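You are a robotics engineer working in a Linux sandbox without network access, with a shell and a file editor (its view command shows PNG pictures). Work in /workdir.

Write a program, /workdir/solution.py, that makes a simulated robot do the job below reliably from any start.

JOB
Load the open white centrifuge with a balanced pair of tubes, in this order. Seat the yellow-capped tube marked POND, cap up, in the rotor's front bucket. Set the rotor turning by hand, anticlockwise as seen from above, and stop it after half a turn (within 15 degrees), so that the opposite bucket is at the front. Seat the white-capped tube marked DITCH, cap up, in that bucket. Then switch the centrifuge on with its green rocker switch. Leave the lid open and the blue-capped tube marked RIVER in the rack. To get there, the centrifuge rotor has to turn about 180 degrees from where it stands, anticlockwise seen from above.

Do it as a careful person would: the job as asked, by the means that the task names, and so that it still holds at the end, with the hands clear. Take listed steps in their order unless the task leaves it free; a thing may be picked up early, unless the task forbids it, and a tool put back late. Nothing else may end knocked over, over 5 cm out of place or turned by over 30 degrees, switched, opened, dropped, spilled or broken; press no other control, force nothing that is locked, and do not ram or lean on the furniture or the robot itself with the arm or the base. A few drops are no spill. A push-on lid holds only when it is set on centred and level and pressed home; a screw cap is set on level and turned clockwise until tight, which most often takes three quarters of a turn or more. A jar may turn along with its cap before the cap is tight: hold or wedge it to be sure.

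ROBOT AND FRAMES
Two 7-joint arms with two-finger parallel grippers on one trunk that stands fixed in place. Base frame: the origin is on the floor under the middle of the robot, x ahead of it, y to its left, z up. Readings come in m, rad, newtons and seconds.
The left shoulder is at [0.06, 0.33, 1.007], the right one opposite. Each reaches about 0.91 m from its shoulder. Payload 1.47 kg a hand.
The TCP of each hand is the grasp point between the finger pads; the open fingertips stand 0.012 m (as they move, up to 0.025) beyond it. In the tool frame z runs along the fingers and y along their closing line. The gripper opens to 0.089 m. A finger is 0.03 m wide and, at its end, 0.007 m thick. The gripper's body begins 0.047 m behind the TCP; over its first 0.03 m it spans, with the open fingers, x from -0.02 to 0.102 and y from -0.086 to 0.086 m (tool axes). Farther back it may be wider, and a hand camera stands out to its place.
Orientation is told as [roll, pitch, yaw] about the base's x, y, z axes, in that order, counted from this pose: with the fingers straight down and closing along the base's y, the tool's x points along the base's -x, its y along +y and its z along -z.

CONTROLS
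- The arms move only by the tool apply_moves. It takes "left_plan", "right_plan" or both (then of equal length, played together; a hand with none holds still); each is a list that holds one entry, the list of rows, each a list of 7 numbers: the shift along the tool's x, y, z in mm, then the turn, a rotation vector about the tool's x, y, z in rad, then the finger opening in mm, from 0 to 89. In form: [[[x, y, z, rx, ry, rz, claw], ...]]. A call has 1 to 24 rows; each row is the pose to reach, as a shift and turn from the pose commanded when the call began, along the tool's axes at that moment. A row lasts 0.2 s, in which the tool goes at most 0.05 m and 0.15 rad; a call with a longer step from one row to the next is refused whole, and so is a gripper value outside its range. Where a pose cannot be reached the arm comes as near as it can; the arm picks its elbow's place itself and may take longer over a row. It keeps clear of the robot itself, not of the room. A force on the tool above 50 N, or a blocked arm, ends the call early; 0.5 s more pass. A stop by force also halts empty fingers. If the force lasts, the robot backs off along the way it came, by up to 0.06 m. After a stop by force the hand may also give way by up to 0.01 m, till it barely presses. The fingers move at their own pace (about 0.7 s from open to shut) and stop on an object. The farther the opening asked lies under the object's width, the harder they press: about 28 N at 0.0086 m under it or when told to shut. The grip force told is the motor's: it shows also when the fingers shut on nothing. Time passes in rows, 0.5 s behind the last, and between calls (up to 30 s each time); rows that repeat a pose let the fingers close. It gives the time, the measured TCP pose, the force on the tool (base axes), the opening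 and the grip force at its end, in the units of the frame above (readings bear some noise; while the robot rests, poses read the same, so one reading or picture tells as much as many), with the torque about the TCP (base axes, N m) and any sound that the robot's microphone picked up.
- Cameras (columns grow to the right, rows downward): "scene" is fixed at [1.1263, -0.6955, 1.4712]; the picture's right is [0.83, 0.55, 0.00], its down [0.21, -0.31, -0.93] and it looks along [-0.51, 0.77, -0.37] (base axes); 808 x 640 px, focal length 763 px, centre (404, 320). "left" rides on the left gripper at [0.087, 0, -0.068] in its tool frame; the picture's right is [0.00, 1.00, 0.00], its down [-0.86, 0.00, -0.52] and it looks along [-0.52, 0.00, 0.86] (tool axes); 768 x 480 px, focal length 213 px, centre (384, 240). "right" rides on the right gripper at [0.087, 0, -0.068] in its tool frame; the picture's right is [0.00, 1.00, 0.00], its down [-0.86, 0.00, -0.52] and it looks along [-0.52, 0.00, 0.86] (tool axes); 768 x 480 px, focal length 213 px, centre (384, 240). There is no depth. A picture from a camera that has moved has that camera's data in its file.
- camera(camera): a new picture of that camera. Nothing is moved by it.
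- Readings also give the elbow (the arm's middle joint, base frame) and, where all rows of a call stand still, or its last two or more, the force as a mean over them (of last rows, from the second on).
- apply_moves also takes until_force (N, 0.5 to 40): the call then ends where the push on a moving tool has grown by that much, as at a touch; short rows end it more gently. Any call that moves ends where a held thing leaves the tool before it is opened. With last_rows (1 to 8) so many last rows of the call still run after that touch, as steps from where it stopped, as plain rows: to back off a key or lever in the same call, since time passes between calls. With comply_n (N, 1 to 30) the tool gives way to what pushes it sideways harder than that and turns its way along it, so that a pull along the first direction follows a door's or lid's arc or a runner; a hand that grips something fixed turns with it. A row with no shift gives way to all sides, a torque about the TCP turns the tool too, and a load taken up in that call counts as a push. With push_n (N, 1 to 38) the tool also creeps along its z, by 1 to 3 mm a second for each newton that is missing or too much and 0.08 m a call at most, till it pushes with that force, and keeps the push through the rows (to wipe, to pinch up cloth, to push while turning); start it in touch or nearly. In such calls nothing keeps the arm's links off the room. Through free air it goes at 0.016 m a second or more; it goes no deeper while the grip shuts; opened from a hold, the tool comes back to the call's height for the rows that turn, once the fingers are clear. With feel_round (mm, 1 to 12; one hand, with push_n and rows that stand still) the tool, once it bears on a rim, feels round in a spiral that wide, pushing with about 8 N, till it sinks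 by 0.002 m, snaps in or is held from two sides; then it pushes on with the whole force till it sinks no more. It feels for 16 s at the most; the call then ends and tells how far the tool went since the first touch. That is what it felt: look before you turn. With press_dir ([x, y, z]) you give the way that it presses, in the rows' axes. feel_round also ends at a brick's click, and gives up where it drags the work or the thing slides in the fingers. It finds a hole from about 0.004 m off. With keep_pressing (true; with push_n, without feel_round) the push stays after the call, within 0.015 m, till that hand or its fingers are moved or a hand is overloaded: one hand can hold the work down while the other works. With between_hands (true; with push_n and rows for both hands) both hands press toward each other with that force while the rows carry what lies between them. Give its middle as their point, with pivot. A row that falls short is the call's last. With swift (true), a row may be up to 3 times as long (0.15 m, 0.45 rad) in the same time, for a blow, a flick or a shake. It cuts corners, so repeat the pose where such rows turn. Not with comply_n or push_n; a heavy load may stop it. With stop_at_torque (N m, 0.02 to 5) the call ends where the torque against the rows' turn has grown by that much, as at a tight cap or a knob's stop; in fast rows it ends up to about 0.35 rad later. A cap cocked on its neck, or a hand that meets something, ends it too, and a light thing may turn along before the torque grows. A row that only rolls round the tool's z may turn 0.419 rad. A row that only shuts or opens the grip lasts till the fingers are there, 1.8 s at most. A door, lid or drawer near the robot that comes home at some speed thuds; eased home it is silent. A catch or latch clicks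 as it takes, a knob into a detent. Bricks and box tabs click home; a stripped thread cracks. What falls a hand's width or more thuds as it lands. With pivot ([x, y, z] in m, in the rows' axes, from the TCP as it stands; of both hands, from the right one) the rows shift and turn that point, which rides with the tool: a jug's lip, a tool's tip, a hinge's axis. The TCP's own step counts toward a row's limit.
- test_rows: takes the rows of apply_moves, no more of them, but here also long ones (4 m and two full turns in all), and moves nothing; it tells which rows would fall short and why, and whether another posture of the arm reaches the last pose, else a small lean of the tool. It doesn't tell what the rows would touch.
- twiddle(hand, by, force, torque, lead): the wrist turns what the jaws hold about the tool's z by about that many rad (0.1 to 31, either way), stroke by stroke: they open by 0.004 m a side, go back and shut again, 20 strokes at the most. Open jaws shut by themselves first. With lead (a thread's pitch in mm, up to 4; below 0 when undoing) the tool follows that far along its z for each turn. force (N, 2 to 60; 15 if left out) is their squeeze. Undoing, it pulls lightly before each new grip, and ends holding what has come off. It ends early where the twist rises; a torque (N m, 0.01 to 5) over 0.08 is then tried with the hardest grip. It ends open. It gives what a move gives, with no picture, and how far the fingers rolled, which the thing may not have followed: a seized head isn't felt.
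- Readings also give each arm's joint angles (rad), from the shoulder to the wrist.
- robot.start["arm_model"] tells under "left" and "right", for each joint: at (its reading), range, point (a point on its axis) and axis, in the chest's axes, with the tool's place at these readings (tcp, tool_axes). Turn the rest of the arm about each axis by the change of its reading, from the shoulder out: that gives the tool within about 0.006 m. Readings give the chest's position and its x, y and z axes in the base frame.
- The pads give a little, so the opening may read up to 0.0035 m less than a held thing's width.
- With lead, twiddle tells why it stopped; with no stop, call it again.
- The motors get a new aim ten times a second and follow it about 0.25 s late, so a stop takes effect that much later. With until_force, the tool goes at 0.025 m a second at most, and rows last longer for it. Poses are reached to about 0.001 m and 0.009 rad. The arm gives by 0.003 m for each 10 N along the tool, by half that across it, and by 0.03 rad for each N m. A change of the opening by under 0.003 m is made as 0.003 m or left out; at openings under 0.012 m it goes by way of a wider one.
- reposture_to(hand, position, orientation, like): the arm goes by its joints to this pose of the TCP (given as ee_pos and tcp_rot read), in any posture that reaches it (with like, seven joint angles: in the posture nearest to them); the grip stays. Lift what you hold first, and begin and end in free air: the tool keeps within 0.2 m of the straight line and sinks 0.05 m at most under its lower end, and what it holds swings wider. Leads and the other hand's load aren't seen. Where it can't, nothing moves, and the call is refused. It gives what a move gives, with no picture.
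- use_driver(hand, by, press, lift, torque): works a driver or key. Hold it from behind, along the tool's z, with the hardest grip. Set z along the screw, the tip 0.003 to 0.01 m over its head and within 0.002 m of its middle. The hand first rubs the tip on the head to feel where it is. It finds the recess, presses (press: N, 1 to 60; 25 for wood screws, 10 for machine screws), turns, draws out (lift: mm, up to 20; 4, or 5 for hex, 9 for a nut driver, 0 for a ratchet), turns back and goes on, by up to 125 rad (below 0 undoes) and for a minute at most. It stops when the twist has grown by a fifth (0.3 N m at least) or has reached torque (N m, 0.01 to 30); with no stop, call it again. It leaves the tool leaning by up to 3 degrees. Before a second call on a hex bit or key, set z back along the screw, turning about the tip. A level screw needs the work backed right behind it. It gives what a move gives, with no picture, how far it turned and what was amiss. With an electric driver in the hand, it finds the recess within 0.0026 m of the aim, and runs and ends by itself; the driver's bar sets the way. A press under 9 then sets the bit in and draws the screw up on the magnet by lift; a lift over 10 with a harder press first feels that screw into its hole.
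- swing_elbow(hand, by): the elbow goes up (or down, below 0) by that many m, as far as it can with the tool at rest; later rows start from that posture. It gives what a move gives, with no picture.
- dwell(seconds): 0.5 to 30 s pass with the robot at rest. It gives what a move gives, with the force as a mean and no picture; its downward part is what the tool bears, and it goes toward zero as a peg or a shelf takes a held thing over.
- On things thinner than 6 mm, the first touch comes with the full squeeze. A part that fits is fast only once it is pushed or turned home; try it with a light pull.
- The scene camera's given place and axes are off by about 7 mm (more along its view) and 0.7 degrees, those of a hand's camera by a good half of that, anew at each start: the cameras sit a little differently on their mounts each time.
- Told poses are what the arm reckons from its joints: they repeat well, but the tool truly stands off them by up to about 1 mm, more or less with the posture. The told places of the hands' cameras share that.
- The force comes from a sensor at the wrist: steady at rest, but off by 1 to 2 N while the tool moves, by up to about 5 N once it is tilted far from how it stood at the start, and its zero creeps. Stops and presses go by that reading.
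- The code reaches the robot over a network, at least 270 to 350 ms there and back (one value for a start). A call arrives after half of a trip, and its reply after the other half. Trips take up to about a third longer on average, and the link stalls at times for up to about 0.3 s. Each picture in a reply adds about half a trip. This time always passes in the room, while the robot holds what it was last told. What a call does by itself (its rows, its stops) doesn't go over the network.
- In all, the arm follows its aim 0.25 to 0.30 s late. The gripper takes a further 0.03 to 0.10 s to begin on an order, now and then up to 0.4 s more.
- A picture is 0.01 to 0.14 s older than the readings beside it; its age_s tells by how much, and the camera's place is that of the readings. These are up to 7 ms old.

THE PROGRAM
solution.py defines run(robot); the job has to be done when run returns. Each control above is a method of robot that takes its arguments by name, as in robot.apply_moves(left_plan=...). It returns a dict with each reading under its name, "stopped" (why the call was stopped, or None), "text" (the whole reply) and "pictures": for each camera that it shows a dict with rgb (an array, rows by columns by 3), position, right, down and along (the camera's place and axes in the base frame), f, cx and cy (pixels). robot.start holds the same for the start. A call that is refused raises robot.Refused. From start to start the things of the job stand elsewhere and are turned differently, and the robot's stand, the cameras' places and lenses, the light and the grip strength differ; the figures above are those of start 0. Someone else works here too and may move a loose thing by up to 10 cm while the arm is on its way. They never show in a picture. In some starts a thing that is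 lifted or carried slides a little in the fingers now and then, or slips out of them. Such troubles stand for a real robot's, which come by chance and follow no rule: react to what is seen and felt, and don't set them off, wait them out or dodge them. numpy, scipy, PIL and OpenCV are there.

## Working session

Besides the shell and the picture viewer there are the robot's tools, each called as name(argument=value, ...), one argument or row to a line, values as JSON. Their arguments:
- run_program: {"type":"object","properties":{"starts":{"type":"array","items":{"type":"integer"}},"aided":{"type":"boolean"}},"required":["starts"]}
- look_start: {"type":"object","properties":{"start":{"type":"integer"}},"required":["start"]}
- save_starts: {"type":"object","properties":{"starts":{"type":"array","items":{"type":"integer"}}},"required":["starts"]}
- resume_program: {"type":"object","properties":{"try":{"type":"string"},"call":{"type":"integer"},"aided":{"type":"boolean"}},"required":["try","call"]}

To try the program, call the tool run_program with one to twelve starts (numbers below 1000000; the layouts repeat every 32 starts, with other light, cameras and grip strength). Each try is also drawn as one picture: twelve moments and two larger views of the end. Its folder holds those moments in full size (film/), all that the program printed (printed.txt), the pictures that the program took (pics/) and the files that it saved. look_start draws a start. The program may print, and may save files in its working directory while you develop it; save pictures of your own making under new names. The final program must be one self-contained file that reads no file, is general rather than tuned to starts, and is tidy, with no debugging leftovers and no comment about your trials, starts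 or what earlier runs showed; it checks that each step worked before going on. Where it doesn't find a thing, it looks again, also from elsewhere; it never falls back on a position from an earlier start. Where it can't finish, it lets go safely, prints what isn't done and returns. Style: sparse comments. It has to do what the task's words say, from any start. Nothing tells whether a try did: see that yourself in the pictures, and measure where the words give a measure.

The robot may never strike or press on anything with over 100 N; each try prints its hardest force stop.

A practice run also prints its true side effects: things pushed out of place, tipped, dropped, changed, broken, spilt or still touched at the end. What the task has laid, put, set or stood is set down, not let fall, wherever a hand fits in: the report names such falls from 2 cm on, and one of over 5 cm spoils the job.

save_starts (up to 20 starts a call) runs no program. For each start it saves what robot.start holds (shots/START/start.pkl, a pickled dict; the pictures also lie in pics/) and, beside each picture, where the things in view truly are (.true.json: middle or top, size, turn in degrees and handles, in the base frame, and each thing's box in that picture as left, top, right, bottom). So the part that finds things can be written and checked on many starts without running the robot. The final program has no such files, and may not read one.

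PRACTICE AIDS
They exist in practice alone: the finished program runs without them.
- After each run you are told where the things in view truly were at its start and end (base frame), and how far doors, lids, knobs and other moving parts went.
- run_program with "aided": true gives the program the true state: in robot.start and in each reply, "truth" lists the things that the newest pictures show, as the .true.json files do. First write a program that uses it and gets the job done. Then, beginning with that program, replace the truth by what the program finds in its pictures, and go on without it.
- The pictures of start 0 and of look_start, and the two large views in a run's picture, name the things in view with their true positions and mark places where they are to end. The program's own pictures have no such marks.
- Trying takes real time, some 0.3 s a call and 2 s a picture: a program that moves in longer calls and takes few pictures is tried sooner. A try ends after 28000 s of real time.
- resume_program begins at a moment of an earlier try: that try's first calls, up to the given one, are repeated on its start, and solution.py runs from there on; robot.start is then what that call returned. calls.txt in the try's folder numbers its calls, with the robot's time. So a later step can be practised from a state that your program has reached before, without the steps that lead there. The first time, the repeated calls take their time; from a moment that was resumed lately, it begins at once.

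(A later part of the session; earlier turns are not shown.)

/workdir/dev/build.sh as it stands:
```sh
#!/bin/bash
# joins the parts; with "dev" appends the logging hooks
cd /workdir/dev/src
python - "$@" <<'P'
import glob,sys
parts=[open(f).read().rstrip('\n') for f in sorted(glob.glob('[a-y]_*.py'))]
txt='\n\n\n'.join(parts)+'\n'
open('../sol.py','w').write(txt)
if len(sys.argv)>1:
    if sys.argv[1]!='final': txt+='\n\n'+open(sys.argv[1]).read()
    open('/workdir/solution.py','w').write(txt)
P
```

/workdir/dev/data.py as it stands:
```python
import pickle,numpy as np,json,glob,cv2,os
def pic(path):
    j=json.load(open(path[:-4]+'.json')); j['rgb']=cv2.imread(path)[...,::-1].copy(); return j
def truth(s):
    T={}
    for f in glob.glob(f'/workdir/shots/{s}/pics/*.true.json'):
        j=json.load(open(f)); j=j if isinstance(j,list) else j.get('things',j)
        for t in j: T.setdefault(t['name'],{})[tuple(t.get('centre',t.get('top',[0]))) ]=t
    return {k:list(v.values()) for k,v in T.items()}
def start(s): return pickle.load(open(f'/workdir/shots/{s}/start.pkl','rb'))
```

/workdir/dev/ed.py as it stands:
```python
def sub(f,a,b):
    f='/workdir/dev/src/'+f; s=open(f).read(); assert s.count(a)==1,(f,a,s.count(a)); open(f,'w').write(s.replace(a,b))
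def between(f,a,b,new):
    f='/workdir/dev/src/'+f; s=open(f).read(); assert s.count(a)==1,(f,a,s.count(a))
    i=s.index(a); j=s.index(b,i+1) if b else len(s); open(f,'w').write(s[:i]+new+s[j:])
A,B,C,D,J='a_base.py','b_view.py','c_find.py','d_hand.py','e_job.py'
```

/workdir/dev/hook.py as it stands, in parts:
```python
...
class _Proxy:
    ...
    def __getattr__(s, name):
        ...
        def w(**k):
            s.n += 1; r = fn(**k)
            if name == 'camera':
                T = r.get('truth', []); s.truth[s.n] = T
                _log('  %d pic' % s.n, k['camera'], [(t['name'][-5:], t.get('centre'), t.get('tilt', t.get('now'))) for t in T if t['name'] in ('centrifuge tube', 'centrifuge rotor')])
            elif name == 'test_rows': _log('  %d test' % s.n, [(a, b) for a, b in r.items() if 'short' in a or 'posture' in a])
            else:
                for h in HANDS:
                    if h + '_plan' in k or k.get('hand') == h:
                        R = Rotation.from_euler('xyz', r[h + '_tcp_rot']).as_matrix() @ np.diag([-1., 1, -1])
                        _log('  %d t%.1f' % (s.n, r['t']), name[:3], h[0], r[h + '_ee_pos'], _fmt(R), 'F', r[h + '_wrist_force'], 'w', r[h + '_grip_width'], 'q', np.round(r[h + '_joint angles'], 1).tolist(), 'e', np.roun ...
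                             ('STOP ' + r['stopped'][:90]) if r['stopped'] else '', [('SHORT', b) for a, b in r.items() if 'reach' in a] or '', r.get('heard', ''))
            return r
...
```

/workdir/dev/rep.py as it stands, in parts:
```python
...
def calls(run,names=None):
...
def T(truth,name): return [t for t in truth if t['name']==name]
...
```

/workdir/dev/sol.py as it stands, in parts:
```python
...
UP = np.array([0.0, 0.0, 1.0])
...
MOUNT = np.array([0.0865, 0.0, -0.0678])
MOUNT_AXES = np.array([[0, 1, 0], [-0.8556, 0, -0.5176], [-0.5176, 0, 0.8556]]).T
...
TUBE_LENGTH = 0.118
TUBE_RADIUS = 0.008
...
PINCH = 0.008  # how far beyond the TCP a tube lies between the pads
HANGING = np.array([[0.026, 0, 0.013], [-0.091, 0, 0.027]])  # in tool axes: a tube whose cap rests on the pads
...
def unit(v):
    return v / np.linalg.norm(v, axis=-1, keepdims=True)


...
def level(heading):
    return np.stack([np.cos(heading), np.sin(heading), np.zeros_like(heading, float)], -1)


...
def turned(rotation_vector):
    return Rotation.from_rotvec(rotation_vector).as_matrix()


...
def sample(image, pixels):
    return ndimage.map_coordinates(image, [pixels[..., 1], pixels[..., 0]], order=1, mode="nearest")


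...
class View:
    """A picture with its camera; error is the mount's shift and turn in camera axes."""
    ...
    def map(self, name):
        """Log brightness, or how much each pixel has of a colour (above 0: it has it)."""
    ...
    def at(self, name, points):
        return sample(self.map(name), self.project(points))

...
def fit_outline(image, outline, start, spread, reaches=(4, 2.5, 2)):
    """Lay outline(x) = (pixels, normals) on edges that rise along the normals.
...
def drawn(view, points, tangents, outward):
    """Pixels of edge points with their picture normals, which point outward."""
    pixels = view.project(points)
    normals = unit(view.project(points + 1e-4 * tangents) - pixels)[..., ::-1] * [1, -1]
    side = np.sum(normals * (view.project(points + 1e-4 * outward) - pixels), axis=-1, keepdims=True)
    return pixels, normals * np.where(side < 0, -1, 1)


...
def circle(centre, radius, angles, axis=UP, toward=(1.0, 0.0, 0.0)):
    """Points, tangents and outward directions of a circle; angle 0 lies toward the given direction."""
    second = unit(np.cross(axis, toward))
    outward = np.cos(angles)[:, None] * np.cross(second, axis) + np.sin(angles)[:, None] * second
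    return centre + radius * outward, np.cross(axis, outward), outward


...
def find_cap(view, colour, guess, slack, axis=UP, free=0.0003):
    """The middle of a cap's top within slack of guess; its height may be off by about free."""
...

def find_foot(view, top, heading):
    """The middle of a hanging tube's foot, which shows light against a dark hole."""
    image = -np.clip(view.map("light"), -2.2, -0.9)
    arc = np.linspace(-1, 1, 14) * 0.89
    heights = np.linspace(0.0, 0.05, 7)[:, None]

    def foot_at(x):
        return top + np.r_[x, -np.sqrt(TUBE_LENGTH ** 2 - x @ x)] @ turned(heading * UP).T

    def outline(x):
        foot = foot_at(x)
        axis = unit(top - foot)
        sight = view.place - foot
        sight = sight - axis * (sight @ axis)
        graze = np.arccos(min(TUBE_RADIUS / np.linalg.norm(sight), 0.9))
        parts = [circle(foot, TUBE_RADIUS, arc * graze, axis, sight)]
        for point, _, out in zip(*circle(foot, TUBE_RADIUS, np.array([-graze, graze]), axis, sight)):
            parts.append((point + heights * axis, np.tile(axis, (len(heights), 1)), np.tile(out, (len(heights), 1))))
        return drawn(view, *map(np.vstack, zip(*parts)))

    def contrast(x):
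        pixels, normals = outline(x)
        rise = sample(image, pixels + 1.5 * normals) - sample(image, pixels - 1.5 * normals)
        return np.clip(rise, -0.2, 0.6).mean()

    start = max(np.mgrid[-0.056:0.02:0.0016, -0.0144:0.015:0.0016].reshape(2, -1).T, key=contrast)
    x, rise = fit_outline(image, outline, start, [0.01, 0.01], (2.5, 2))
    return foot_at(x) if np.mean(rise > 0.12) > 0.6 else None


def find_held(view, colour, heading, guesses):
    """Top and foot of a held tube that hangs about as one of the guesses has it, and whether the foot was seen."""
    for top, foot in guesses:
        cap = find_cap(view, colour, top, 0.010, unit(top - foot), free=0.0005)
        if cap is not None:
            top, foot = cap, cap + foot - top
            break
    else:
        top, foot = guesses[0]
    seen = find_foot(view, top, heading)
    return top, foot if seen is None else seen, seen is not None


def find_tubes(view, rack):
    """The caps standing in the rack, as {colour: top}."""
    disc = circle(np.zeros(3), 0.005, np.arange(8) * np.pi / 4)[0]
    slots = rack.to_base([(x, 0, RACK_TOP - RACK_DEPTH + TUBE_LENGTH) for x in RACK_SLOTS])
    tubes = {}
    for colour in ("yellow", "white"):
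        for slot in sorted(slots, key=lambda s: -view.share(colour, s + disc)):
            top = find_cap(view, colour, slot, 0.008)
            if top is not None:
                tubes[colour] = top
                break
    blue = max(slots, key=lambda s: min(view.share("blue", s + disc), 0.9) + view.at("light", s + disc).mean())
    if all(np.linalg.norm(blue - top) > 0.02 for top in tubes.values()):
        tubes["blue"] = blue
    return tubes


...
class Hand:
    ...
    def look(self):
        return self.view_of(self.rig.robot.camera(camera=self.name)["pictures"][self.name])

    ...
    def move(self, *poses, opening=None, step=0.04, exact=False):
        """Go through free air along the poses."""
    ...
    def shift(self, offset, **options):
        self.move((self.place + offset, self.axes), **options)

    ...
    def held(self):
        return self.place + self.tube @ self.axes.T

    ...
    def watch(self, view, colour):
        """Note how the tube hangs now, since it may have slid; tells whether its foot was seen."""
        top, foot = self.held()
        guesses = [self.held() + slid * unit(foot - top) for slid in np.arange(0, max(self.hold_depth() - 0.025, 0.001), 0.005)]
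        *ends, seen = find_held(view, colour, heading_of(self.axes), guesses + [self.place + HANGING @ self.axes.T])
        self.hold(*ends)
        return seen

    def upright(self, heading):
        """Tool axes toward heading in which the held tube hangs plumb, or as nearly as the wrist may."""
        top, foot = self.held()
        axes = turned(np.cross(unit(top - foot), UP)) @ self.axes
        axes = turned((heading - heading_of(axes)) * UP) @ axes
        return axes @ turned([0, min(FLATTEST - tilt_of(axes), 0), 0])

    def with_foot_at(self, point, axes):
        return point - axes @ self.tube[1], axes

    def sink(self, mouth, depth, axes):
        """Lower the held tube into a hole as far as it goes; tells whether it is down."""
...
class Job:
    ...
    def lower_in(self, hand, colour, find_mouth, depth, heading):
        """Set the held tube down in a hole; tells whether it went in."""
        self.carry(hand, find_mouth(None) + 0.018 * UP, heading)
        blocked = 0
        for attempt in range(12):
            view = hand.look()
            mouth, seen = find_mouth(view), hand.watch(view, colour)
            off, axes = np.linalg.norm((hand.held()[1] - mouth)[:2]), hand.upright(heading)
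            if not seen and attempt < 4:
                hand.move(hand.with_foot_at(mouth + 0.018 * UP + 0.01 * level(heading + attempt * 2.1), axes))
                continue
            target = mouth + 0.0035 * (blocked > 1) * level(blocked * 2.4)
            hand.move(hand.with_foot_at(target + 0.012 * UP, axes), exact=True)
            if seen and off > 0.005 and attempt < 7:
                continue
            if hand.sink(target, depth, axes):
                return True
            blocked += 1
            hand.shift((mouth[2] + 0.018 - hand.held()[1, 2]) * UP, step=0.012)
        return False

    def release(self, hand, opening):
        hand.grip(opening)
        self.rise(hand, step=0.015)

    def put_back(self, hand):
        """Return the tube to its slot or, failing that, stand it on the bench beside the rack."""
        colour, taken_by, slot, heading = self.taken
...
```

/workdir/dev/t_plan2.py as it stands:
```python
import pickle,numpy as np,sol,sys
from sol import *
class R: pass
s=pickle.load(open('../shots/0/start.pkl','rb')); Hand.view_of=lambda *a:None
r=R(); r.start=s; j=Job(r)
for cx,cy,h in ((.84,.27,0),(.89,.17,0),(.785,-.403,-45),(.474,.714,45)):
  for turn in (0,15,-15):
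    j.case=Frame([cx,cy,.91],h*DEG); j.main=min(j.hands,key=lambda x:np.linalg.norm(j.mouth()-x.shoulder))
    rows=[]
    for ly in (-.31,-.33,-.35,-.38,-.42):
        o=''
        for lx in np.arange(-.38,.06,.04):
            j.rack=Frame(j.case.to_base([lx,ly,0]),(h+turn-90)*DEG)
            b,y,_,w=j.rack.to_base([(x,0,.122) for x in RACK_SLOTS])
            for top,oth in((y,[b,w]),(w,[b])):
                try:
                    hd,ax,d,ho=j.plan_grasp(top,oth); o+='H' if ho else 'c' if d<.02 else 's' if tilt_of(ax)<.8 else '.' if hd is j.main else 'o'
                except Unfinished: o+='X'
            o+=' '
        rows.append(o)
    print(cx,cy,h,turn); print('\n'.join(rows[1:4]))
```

View /tmp/m1.png

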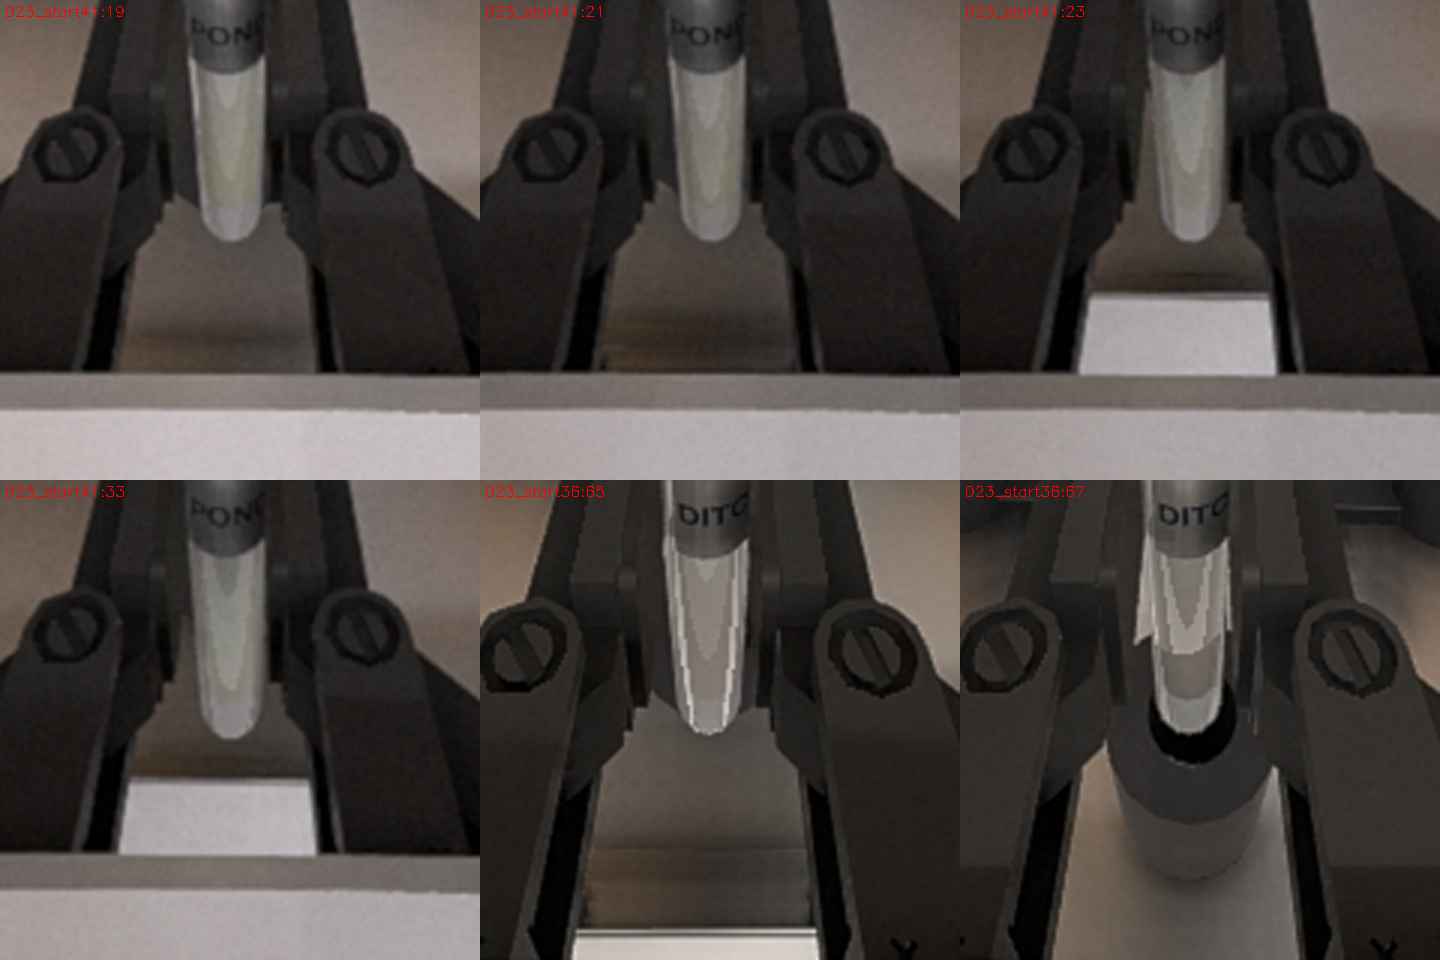

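```bash
cd /workdir/dev; cat > mk_foot.py <<'E'
from rep import *
D=[]
for run in sorted(glob.glob('../runs/01[4568]_*')+glob.glob('../runs/02[1-9]_*')+glob.glob('../runs/03*_*')):
    try:
        for name,v,a,k,t in calls(run,['find_foot']):
            tubes=T(t,'centrifuge tube')
            if not tubes or len(a)!=2: continue
            x=min(tubes,key=lambda x:np.linalg.norm(np.array(x['centre'])-a[0]+.059*UP))
            if np.linalg.norm(np.array(x['centre'])-a[0]+.059*UP)>.04: continue
            D.append((run[8:]+':%d'%v.n,v.file,v.place.copy(),v.axes.copy(),a[0],a[1],np.array(x['centre']),x['tilt']))
    except Exception as e: print(run,repr(e)[:80])
pickle.dump(D,open('feet.pkl','wb')); print(len(D),sum(d[-1]>10 for d in D))
E
python3 mk_foot.py
cat > t_foot.py <<'E'
from rep import *
import sys,time
D=pickle.load(open('feet.pkl','rb'))
shifts=[float(x) for x in sys.argv[1].split(',')]
res={s:[[],[],[]] for s in shifts}; t0=time.time()
for tag,f,place,axes,top,h,c,tilt in D:
    v=View(pic(f)); v.place,v.axes=place,axes; L=v.map('light').copy()
    for s in shifts:
        v._maps['light']=L+s
        r=sol.find_foot(v,top,h)
        if r is None: res[s][0].append(tag.replace('_start','s')+'/%d'%tilt); continue
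        e=np.degrees(np.arccos(unit(top-r)[2]))-tilt; m=np.linalg.norm((top+r)/2-c)
        res[s][2].append(e)
        if abs(e)>3.5 or m>.008: res[s][1].append('%s/%d(%.0f,%.0f)'%(tag.replace('_start','s'),tilt,e,m*1000))
for s in shifts: print(s,'none',len(res[s][0]),*res[s][0][:14],'\n   bad',len(res[s][1]),*res[s][1][:10],'\n   sd %.2f'%np.std(res[s][2]))
print('%.2f s each'%((time.time()-t0)/len(D)/len(shifts)))
E
python3 t_foot.py 0,0.3,-0.3
```

```text
236 23
0.0 none 41 016s16:78/5 016s16:80/5 016s16:82/5 016s16:84/5 016s16:86/5 016s16:91/5 016s16:95/5 016s16:100/5 016s16:145/1 016s16:210/0 016s5:199/1 016s5:201/1 016s5:203/0 016s5:205/0 
   bad 2 016s16:60/24(-7,10) 016s6:104/21(-4,7) 
   sd 0.84
0.3 none 65 016s16:25/0 016s16:56/0 016s16:60/24 016s16:78/5 016s16:80/5 016s16:82/5 016s16:84/5 016s16:86/5 016s16:91/5 016s16:95/5 016s16:100/5 016s16:145/1 016s16:180/2 016s16:253/0 
   bad 0 
   sd 0.54
-0.3 none 10 016s16:253/0 016s5:201/1 016s5:203/0 016s5:205/0 016s6:218/11 016s6:220/11 016s6:222/11 016s6:226/11 016s6:230/13 016s6:234/12 
   bad 2 016s16:60/24(-7,10) 016s6:104/21(-4,7) 
   sd 1.03
0.27 s each
```

```bash
cd /workdir/dev; cat > t_foot2.py <<'E'
from rep import *
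import sys,time
def make(hi,cap,pen,thr):
  def find_foot(view, top, heading):
    image = -np.clip(view.map("light"), -2.2, hi)
    arc = np.linspace(-1, 1, 14) * 0.89
    def foot_at(x):
        return top + np.r_[x, -np.sqrt(TUBE_LENGTH ** 2 - x @ x)] @ turned(heading * UP).T
    def outline(x, heights=np.linspace(0.0, 0.05, 7)[:, None]):
        foot = foot_at(x)
        axis = unit(top - foot)
        sight = view.place - foot
        sight = sight - axis * (sight @ axis)
        graze = np.arccos(min(TUBE_RADIUS / np.linalg.norm(sight), 0.9))
        parts = [circle(foot, TUBE_RADIUS, arc * graze, axis, sight)]
        for point, _, out in zip(*circle(foot, TUBE_RADIUS, np.array([-graze, graze]), axis, sight)):
            parts.append((point + heights * axis, np.tile(axis, (len(heights), 1)), np.tile(out, (len(heights), 1))))
        return drawn(view, *map(np.vstack, zip(*parts)))
    def contrast(x):
        pixels, normals = outline(x)
        rise = sample(image, pixels + 1.5 * normals) - sample(image, pixels - 1.5 * normals)
        return np.clip(rise, -0.2, cap).mean()
    start = max(np.mgrid[-0.056:0.02:0.0016, -0.0144:0.015:0.0016].reshape(2, -1).T, key=contrast)
    x, rise = fit_outline(image, outline, start, [0.01, 0.01], (2.5, 2))
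    return (foot_at(x), np.mean(rise > thr), np.mean(rise[:14]>thr), contrast(x))
  return find_foot
D=pickle.load(open('feet.pkl','rb'))
V={'hi-.9':make(-.9,.6,0,.12),'hi-.5':make(-.5,.4,0,.12),'none.3':make(1,.3,0,.12),'none.6':make(1,.6,0,.12)}
R={k:[] for k in V}
for tag,f,place,axes,top,h,c,tilt in D:
    v=View(pic(f)); v.place,v.axes=place,axes
    for k,fn in V.items():
        r,q,qa,cn=fn(v,top,h)
        R[k].append((tag.replace('_start','s'),tilt,np.degrees(np.arccos(unit(top-r)[2]))-tilt,1000*np.linalg.norm((top+r)/2-c),q,qa,cn,r))
pickle.dump(R,open('/tmp/feetres.pkl','wb'))
for k,L in R.items():
    bad=[l for l in L if abs(l[2])>3.5 or l[3]>8]; good=[l for l in L if not(abs(l[2])>3.5 or l[3]>8)]
    print(k,'good',len(good),'of them rejected',sum(l[4]<=.6 for l in good),'bad',len(bad),'accepted',[(l[0],l[1],round(l[2]),round(l[4],2),round(l[5],2)) for l in bad if l[4]>.6])
E
python3 t_foot2.py
```

```text
hi-.9 good 218 of them rejected 25 bad 18 accepted [('016s16:60', 24, -7, np.float64(0.89), np.float64(0.79)), ('016s6:104', 21, -4, np.float64(0.96), np.float64(0.93))]
hi-.5 good 231 of them rejected 5 bad 5 accepted [('016s16:60', 24, -7, np.float64(1.0), np.float64(1.0)), ('016s6:104', 21, -4, np.float64(1.0), np.float64(1.0)), ('016s6:218', 11, -1, np.float64(0.61), np.float64(0.71)), ('023s41:19', 21, -4, np.float64(0.93), np.float64(1.0))]
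none.3 good 231 of them rejected 5 bad 5 accepted [('016s16:60', 24, -7, np.float64(1.0), np.float64(1.0)), ('016s6:104', 21, -4, np.float64(1.0), np.float64(1.0)), ('023s41:19', 21, -4, np.float64(0.93), np.float64(1.0)), ('023s41:53', 26, -4, np.float64(0.93), np.float64(1.0))]
none.6 good 231 of them rejected 2 bad 5 accepted [('016s16:60', 24, -7, np.float64(1.0), np.float64(1.0)), ('016s6:104', 21, -4, np.float64(1.0), np.float64(1.0)), ('023s41:19', 21, -4, np.float64(0.93), np.float64(1.0)), ('023s41:53', 26, -4, np.float64(0.93), np.float64(1.0))]
```

```bash
cd /workdir/dev; python3 - <<'E'
from ed import *
sub(C,'''    """The middle of a hanging tube's foot, which shows light against a dark hole."""
    image = -np.clip(view.map("light"), -2.2, -0.9)
''','''    """The middle of a hanging tube's foot, which shows lighter than what lies under it."""
    image = -np.maximum(view.map("light"), -2.2)
''')
between(C,'''def find_held''','''def find_tubes''','''def find_held(view, colour, heading, guesses):
    """Top and foot of a held tube that hangs about as one of the guesses has it, and whether the foot was seen."""
    top, foot = guesses[0]
    for upper, lower in guesses:
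        cap = find_cap(view, colour, upper, 0.010, unit(upper - lower), free=0.0005)
        if cap is not None:
            top, foot = cap, cap + lower - upper
            break
    seen = find_foot(view, top, heading)
    if seen is not None and np.linalg.norm(seen - foot) > 0.015:
        # The tube has tipped in the fingers, so its cap is fitted anew.
        cap = find_cap(view, colour, top - 0.003 * UP, 0.006, unit(top - seen), free=0.003)
        if cap is not None:
            top, foot, seen = cap, seen, find_foot(view, cap, heading)
    return top, foot if seen is None else seen, seen is not None


''')
between(J,'''        blocked = 0
        for attempt in range(12):''','''    def release''','''        blocked = 0
        for attempt in range(14):
            view = hand.look()
            mouth, seen = find_mouth(view), hand.watch(view, colour)
            off, axes = np.linalg.norm((hand.held()[1] - mouth)[:2]), hand.upright(heading)
            if not seen:
                aside = 0.01 * ((attempt + 1) % 5) * level(heading + 0.4 * (-1) ** attempt)
                hand.move(hand.with_foot_at(mouth + 0.018 * UP + aside, axes))
                continue
            target = mouth + 0.0035 * (blocked > 1) * level(blocked * 2.4)
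            hand.move(hand.with_foot_at(target + 0.012 * UP, axes), exact=True)
            if off > 0.005 + 0.0005 * attempt:
                continue
            if hand.sink(target, depth, axes):
                # A tube that tipped on the way down may have passed outside the hole.
                top = hand.held()[0]
                hand.watch(hand.look(), colour)
                if np.linalg.norm((hand.held()[0] - top)[:2]) < 0.010:
                    return True
            blocked += 1
            hand.shift((mouth[2] + 0.018 - hand.held()[1, 2]) * UP, step=0.012)
        return False

''')
E
./build.sh ../hook.py; cat > t_held2.py <<'E'
from rep import *
D=pickle.load(open('feet.pkl','rb')); o=[]
for tag,f,place,axes,top,h,c,tilt in D:
    if tilt<10: continue
    v=View(pic(f)); v.place,v.axes=place,axes
    col='yellow' if v.at('yellow',top[None])[0]>0 else 'white'
    R=axes@MOUNT_AXES.T; p=place-R@MOUNT
    nominal=p+PINCH*R[:,2]+.03*UP
    G=[np.array([nominal,nominal-TUBE_LENGTH*UP]),p+HANGING@R.T]
    t,r,s=find_held(v,col,h,G)
    o.append('%s/%d %s e%.0f m%.0f'%(tag.replace('_start','s'),tilt,'' if s else 'NONE',np.degrees(np.arccos(unit(t-r)[2]))-tilt,1000*np.linalg.norm((t+r)/2-c)))
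print(' | '.join(o))
E
python3 t_held2.py
```

```text
016s16:60/24  e-2 m1 | 016s16:66/11  e-1 m1 | 016s6:104/21  e-1 m1 | 016s6:218/11  e-1 m3 | 016s6:220/11  e-1 m3 | 016s6:222/11  e-1 m2 | 016s6:224/11  e-1 m2 | 016s6:226/11  e-1 m2 | 016s6:230/13  e-1 m2 | 016s6:234/12  e-1 m2 | 016s6:238/13  e-1 m2 | 016s6:250/12  e-1 m2 | 021s2:19/21  e-1 m2 | 023s36:65/20  e-1 m3 | 023s41:19/21  e-2 m2 | 023s41:21/21  e-2 m2 | 023s41:23/21  e-1 m1 | 023s41:25/21  e-2 m2 | 023s41:27/21  e-1 m1 | 023s41:33/23  e-2 m1 | 023s41:39/25  e-2 m1 | 023s41:46/25  e-2 m1 | 023s41:53/26  e-2 m2
```

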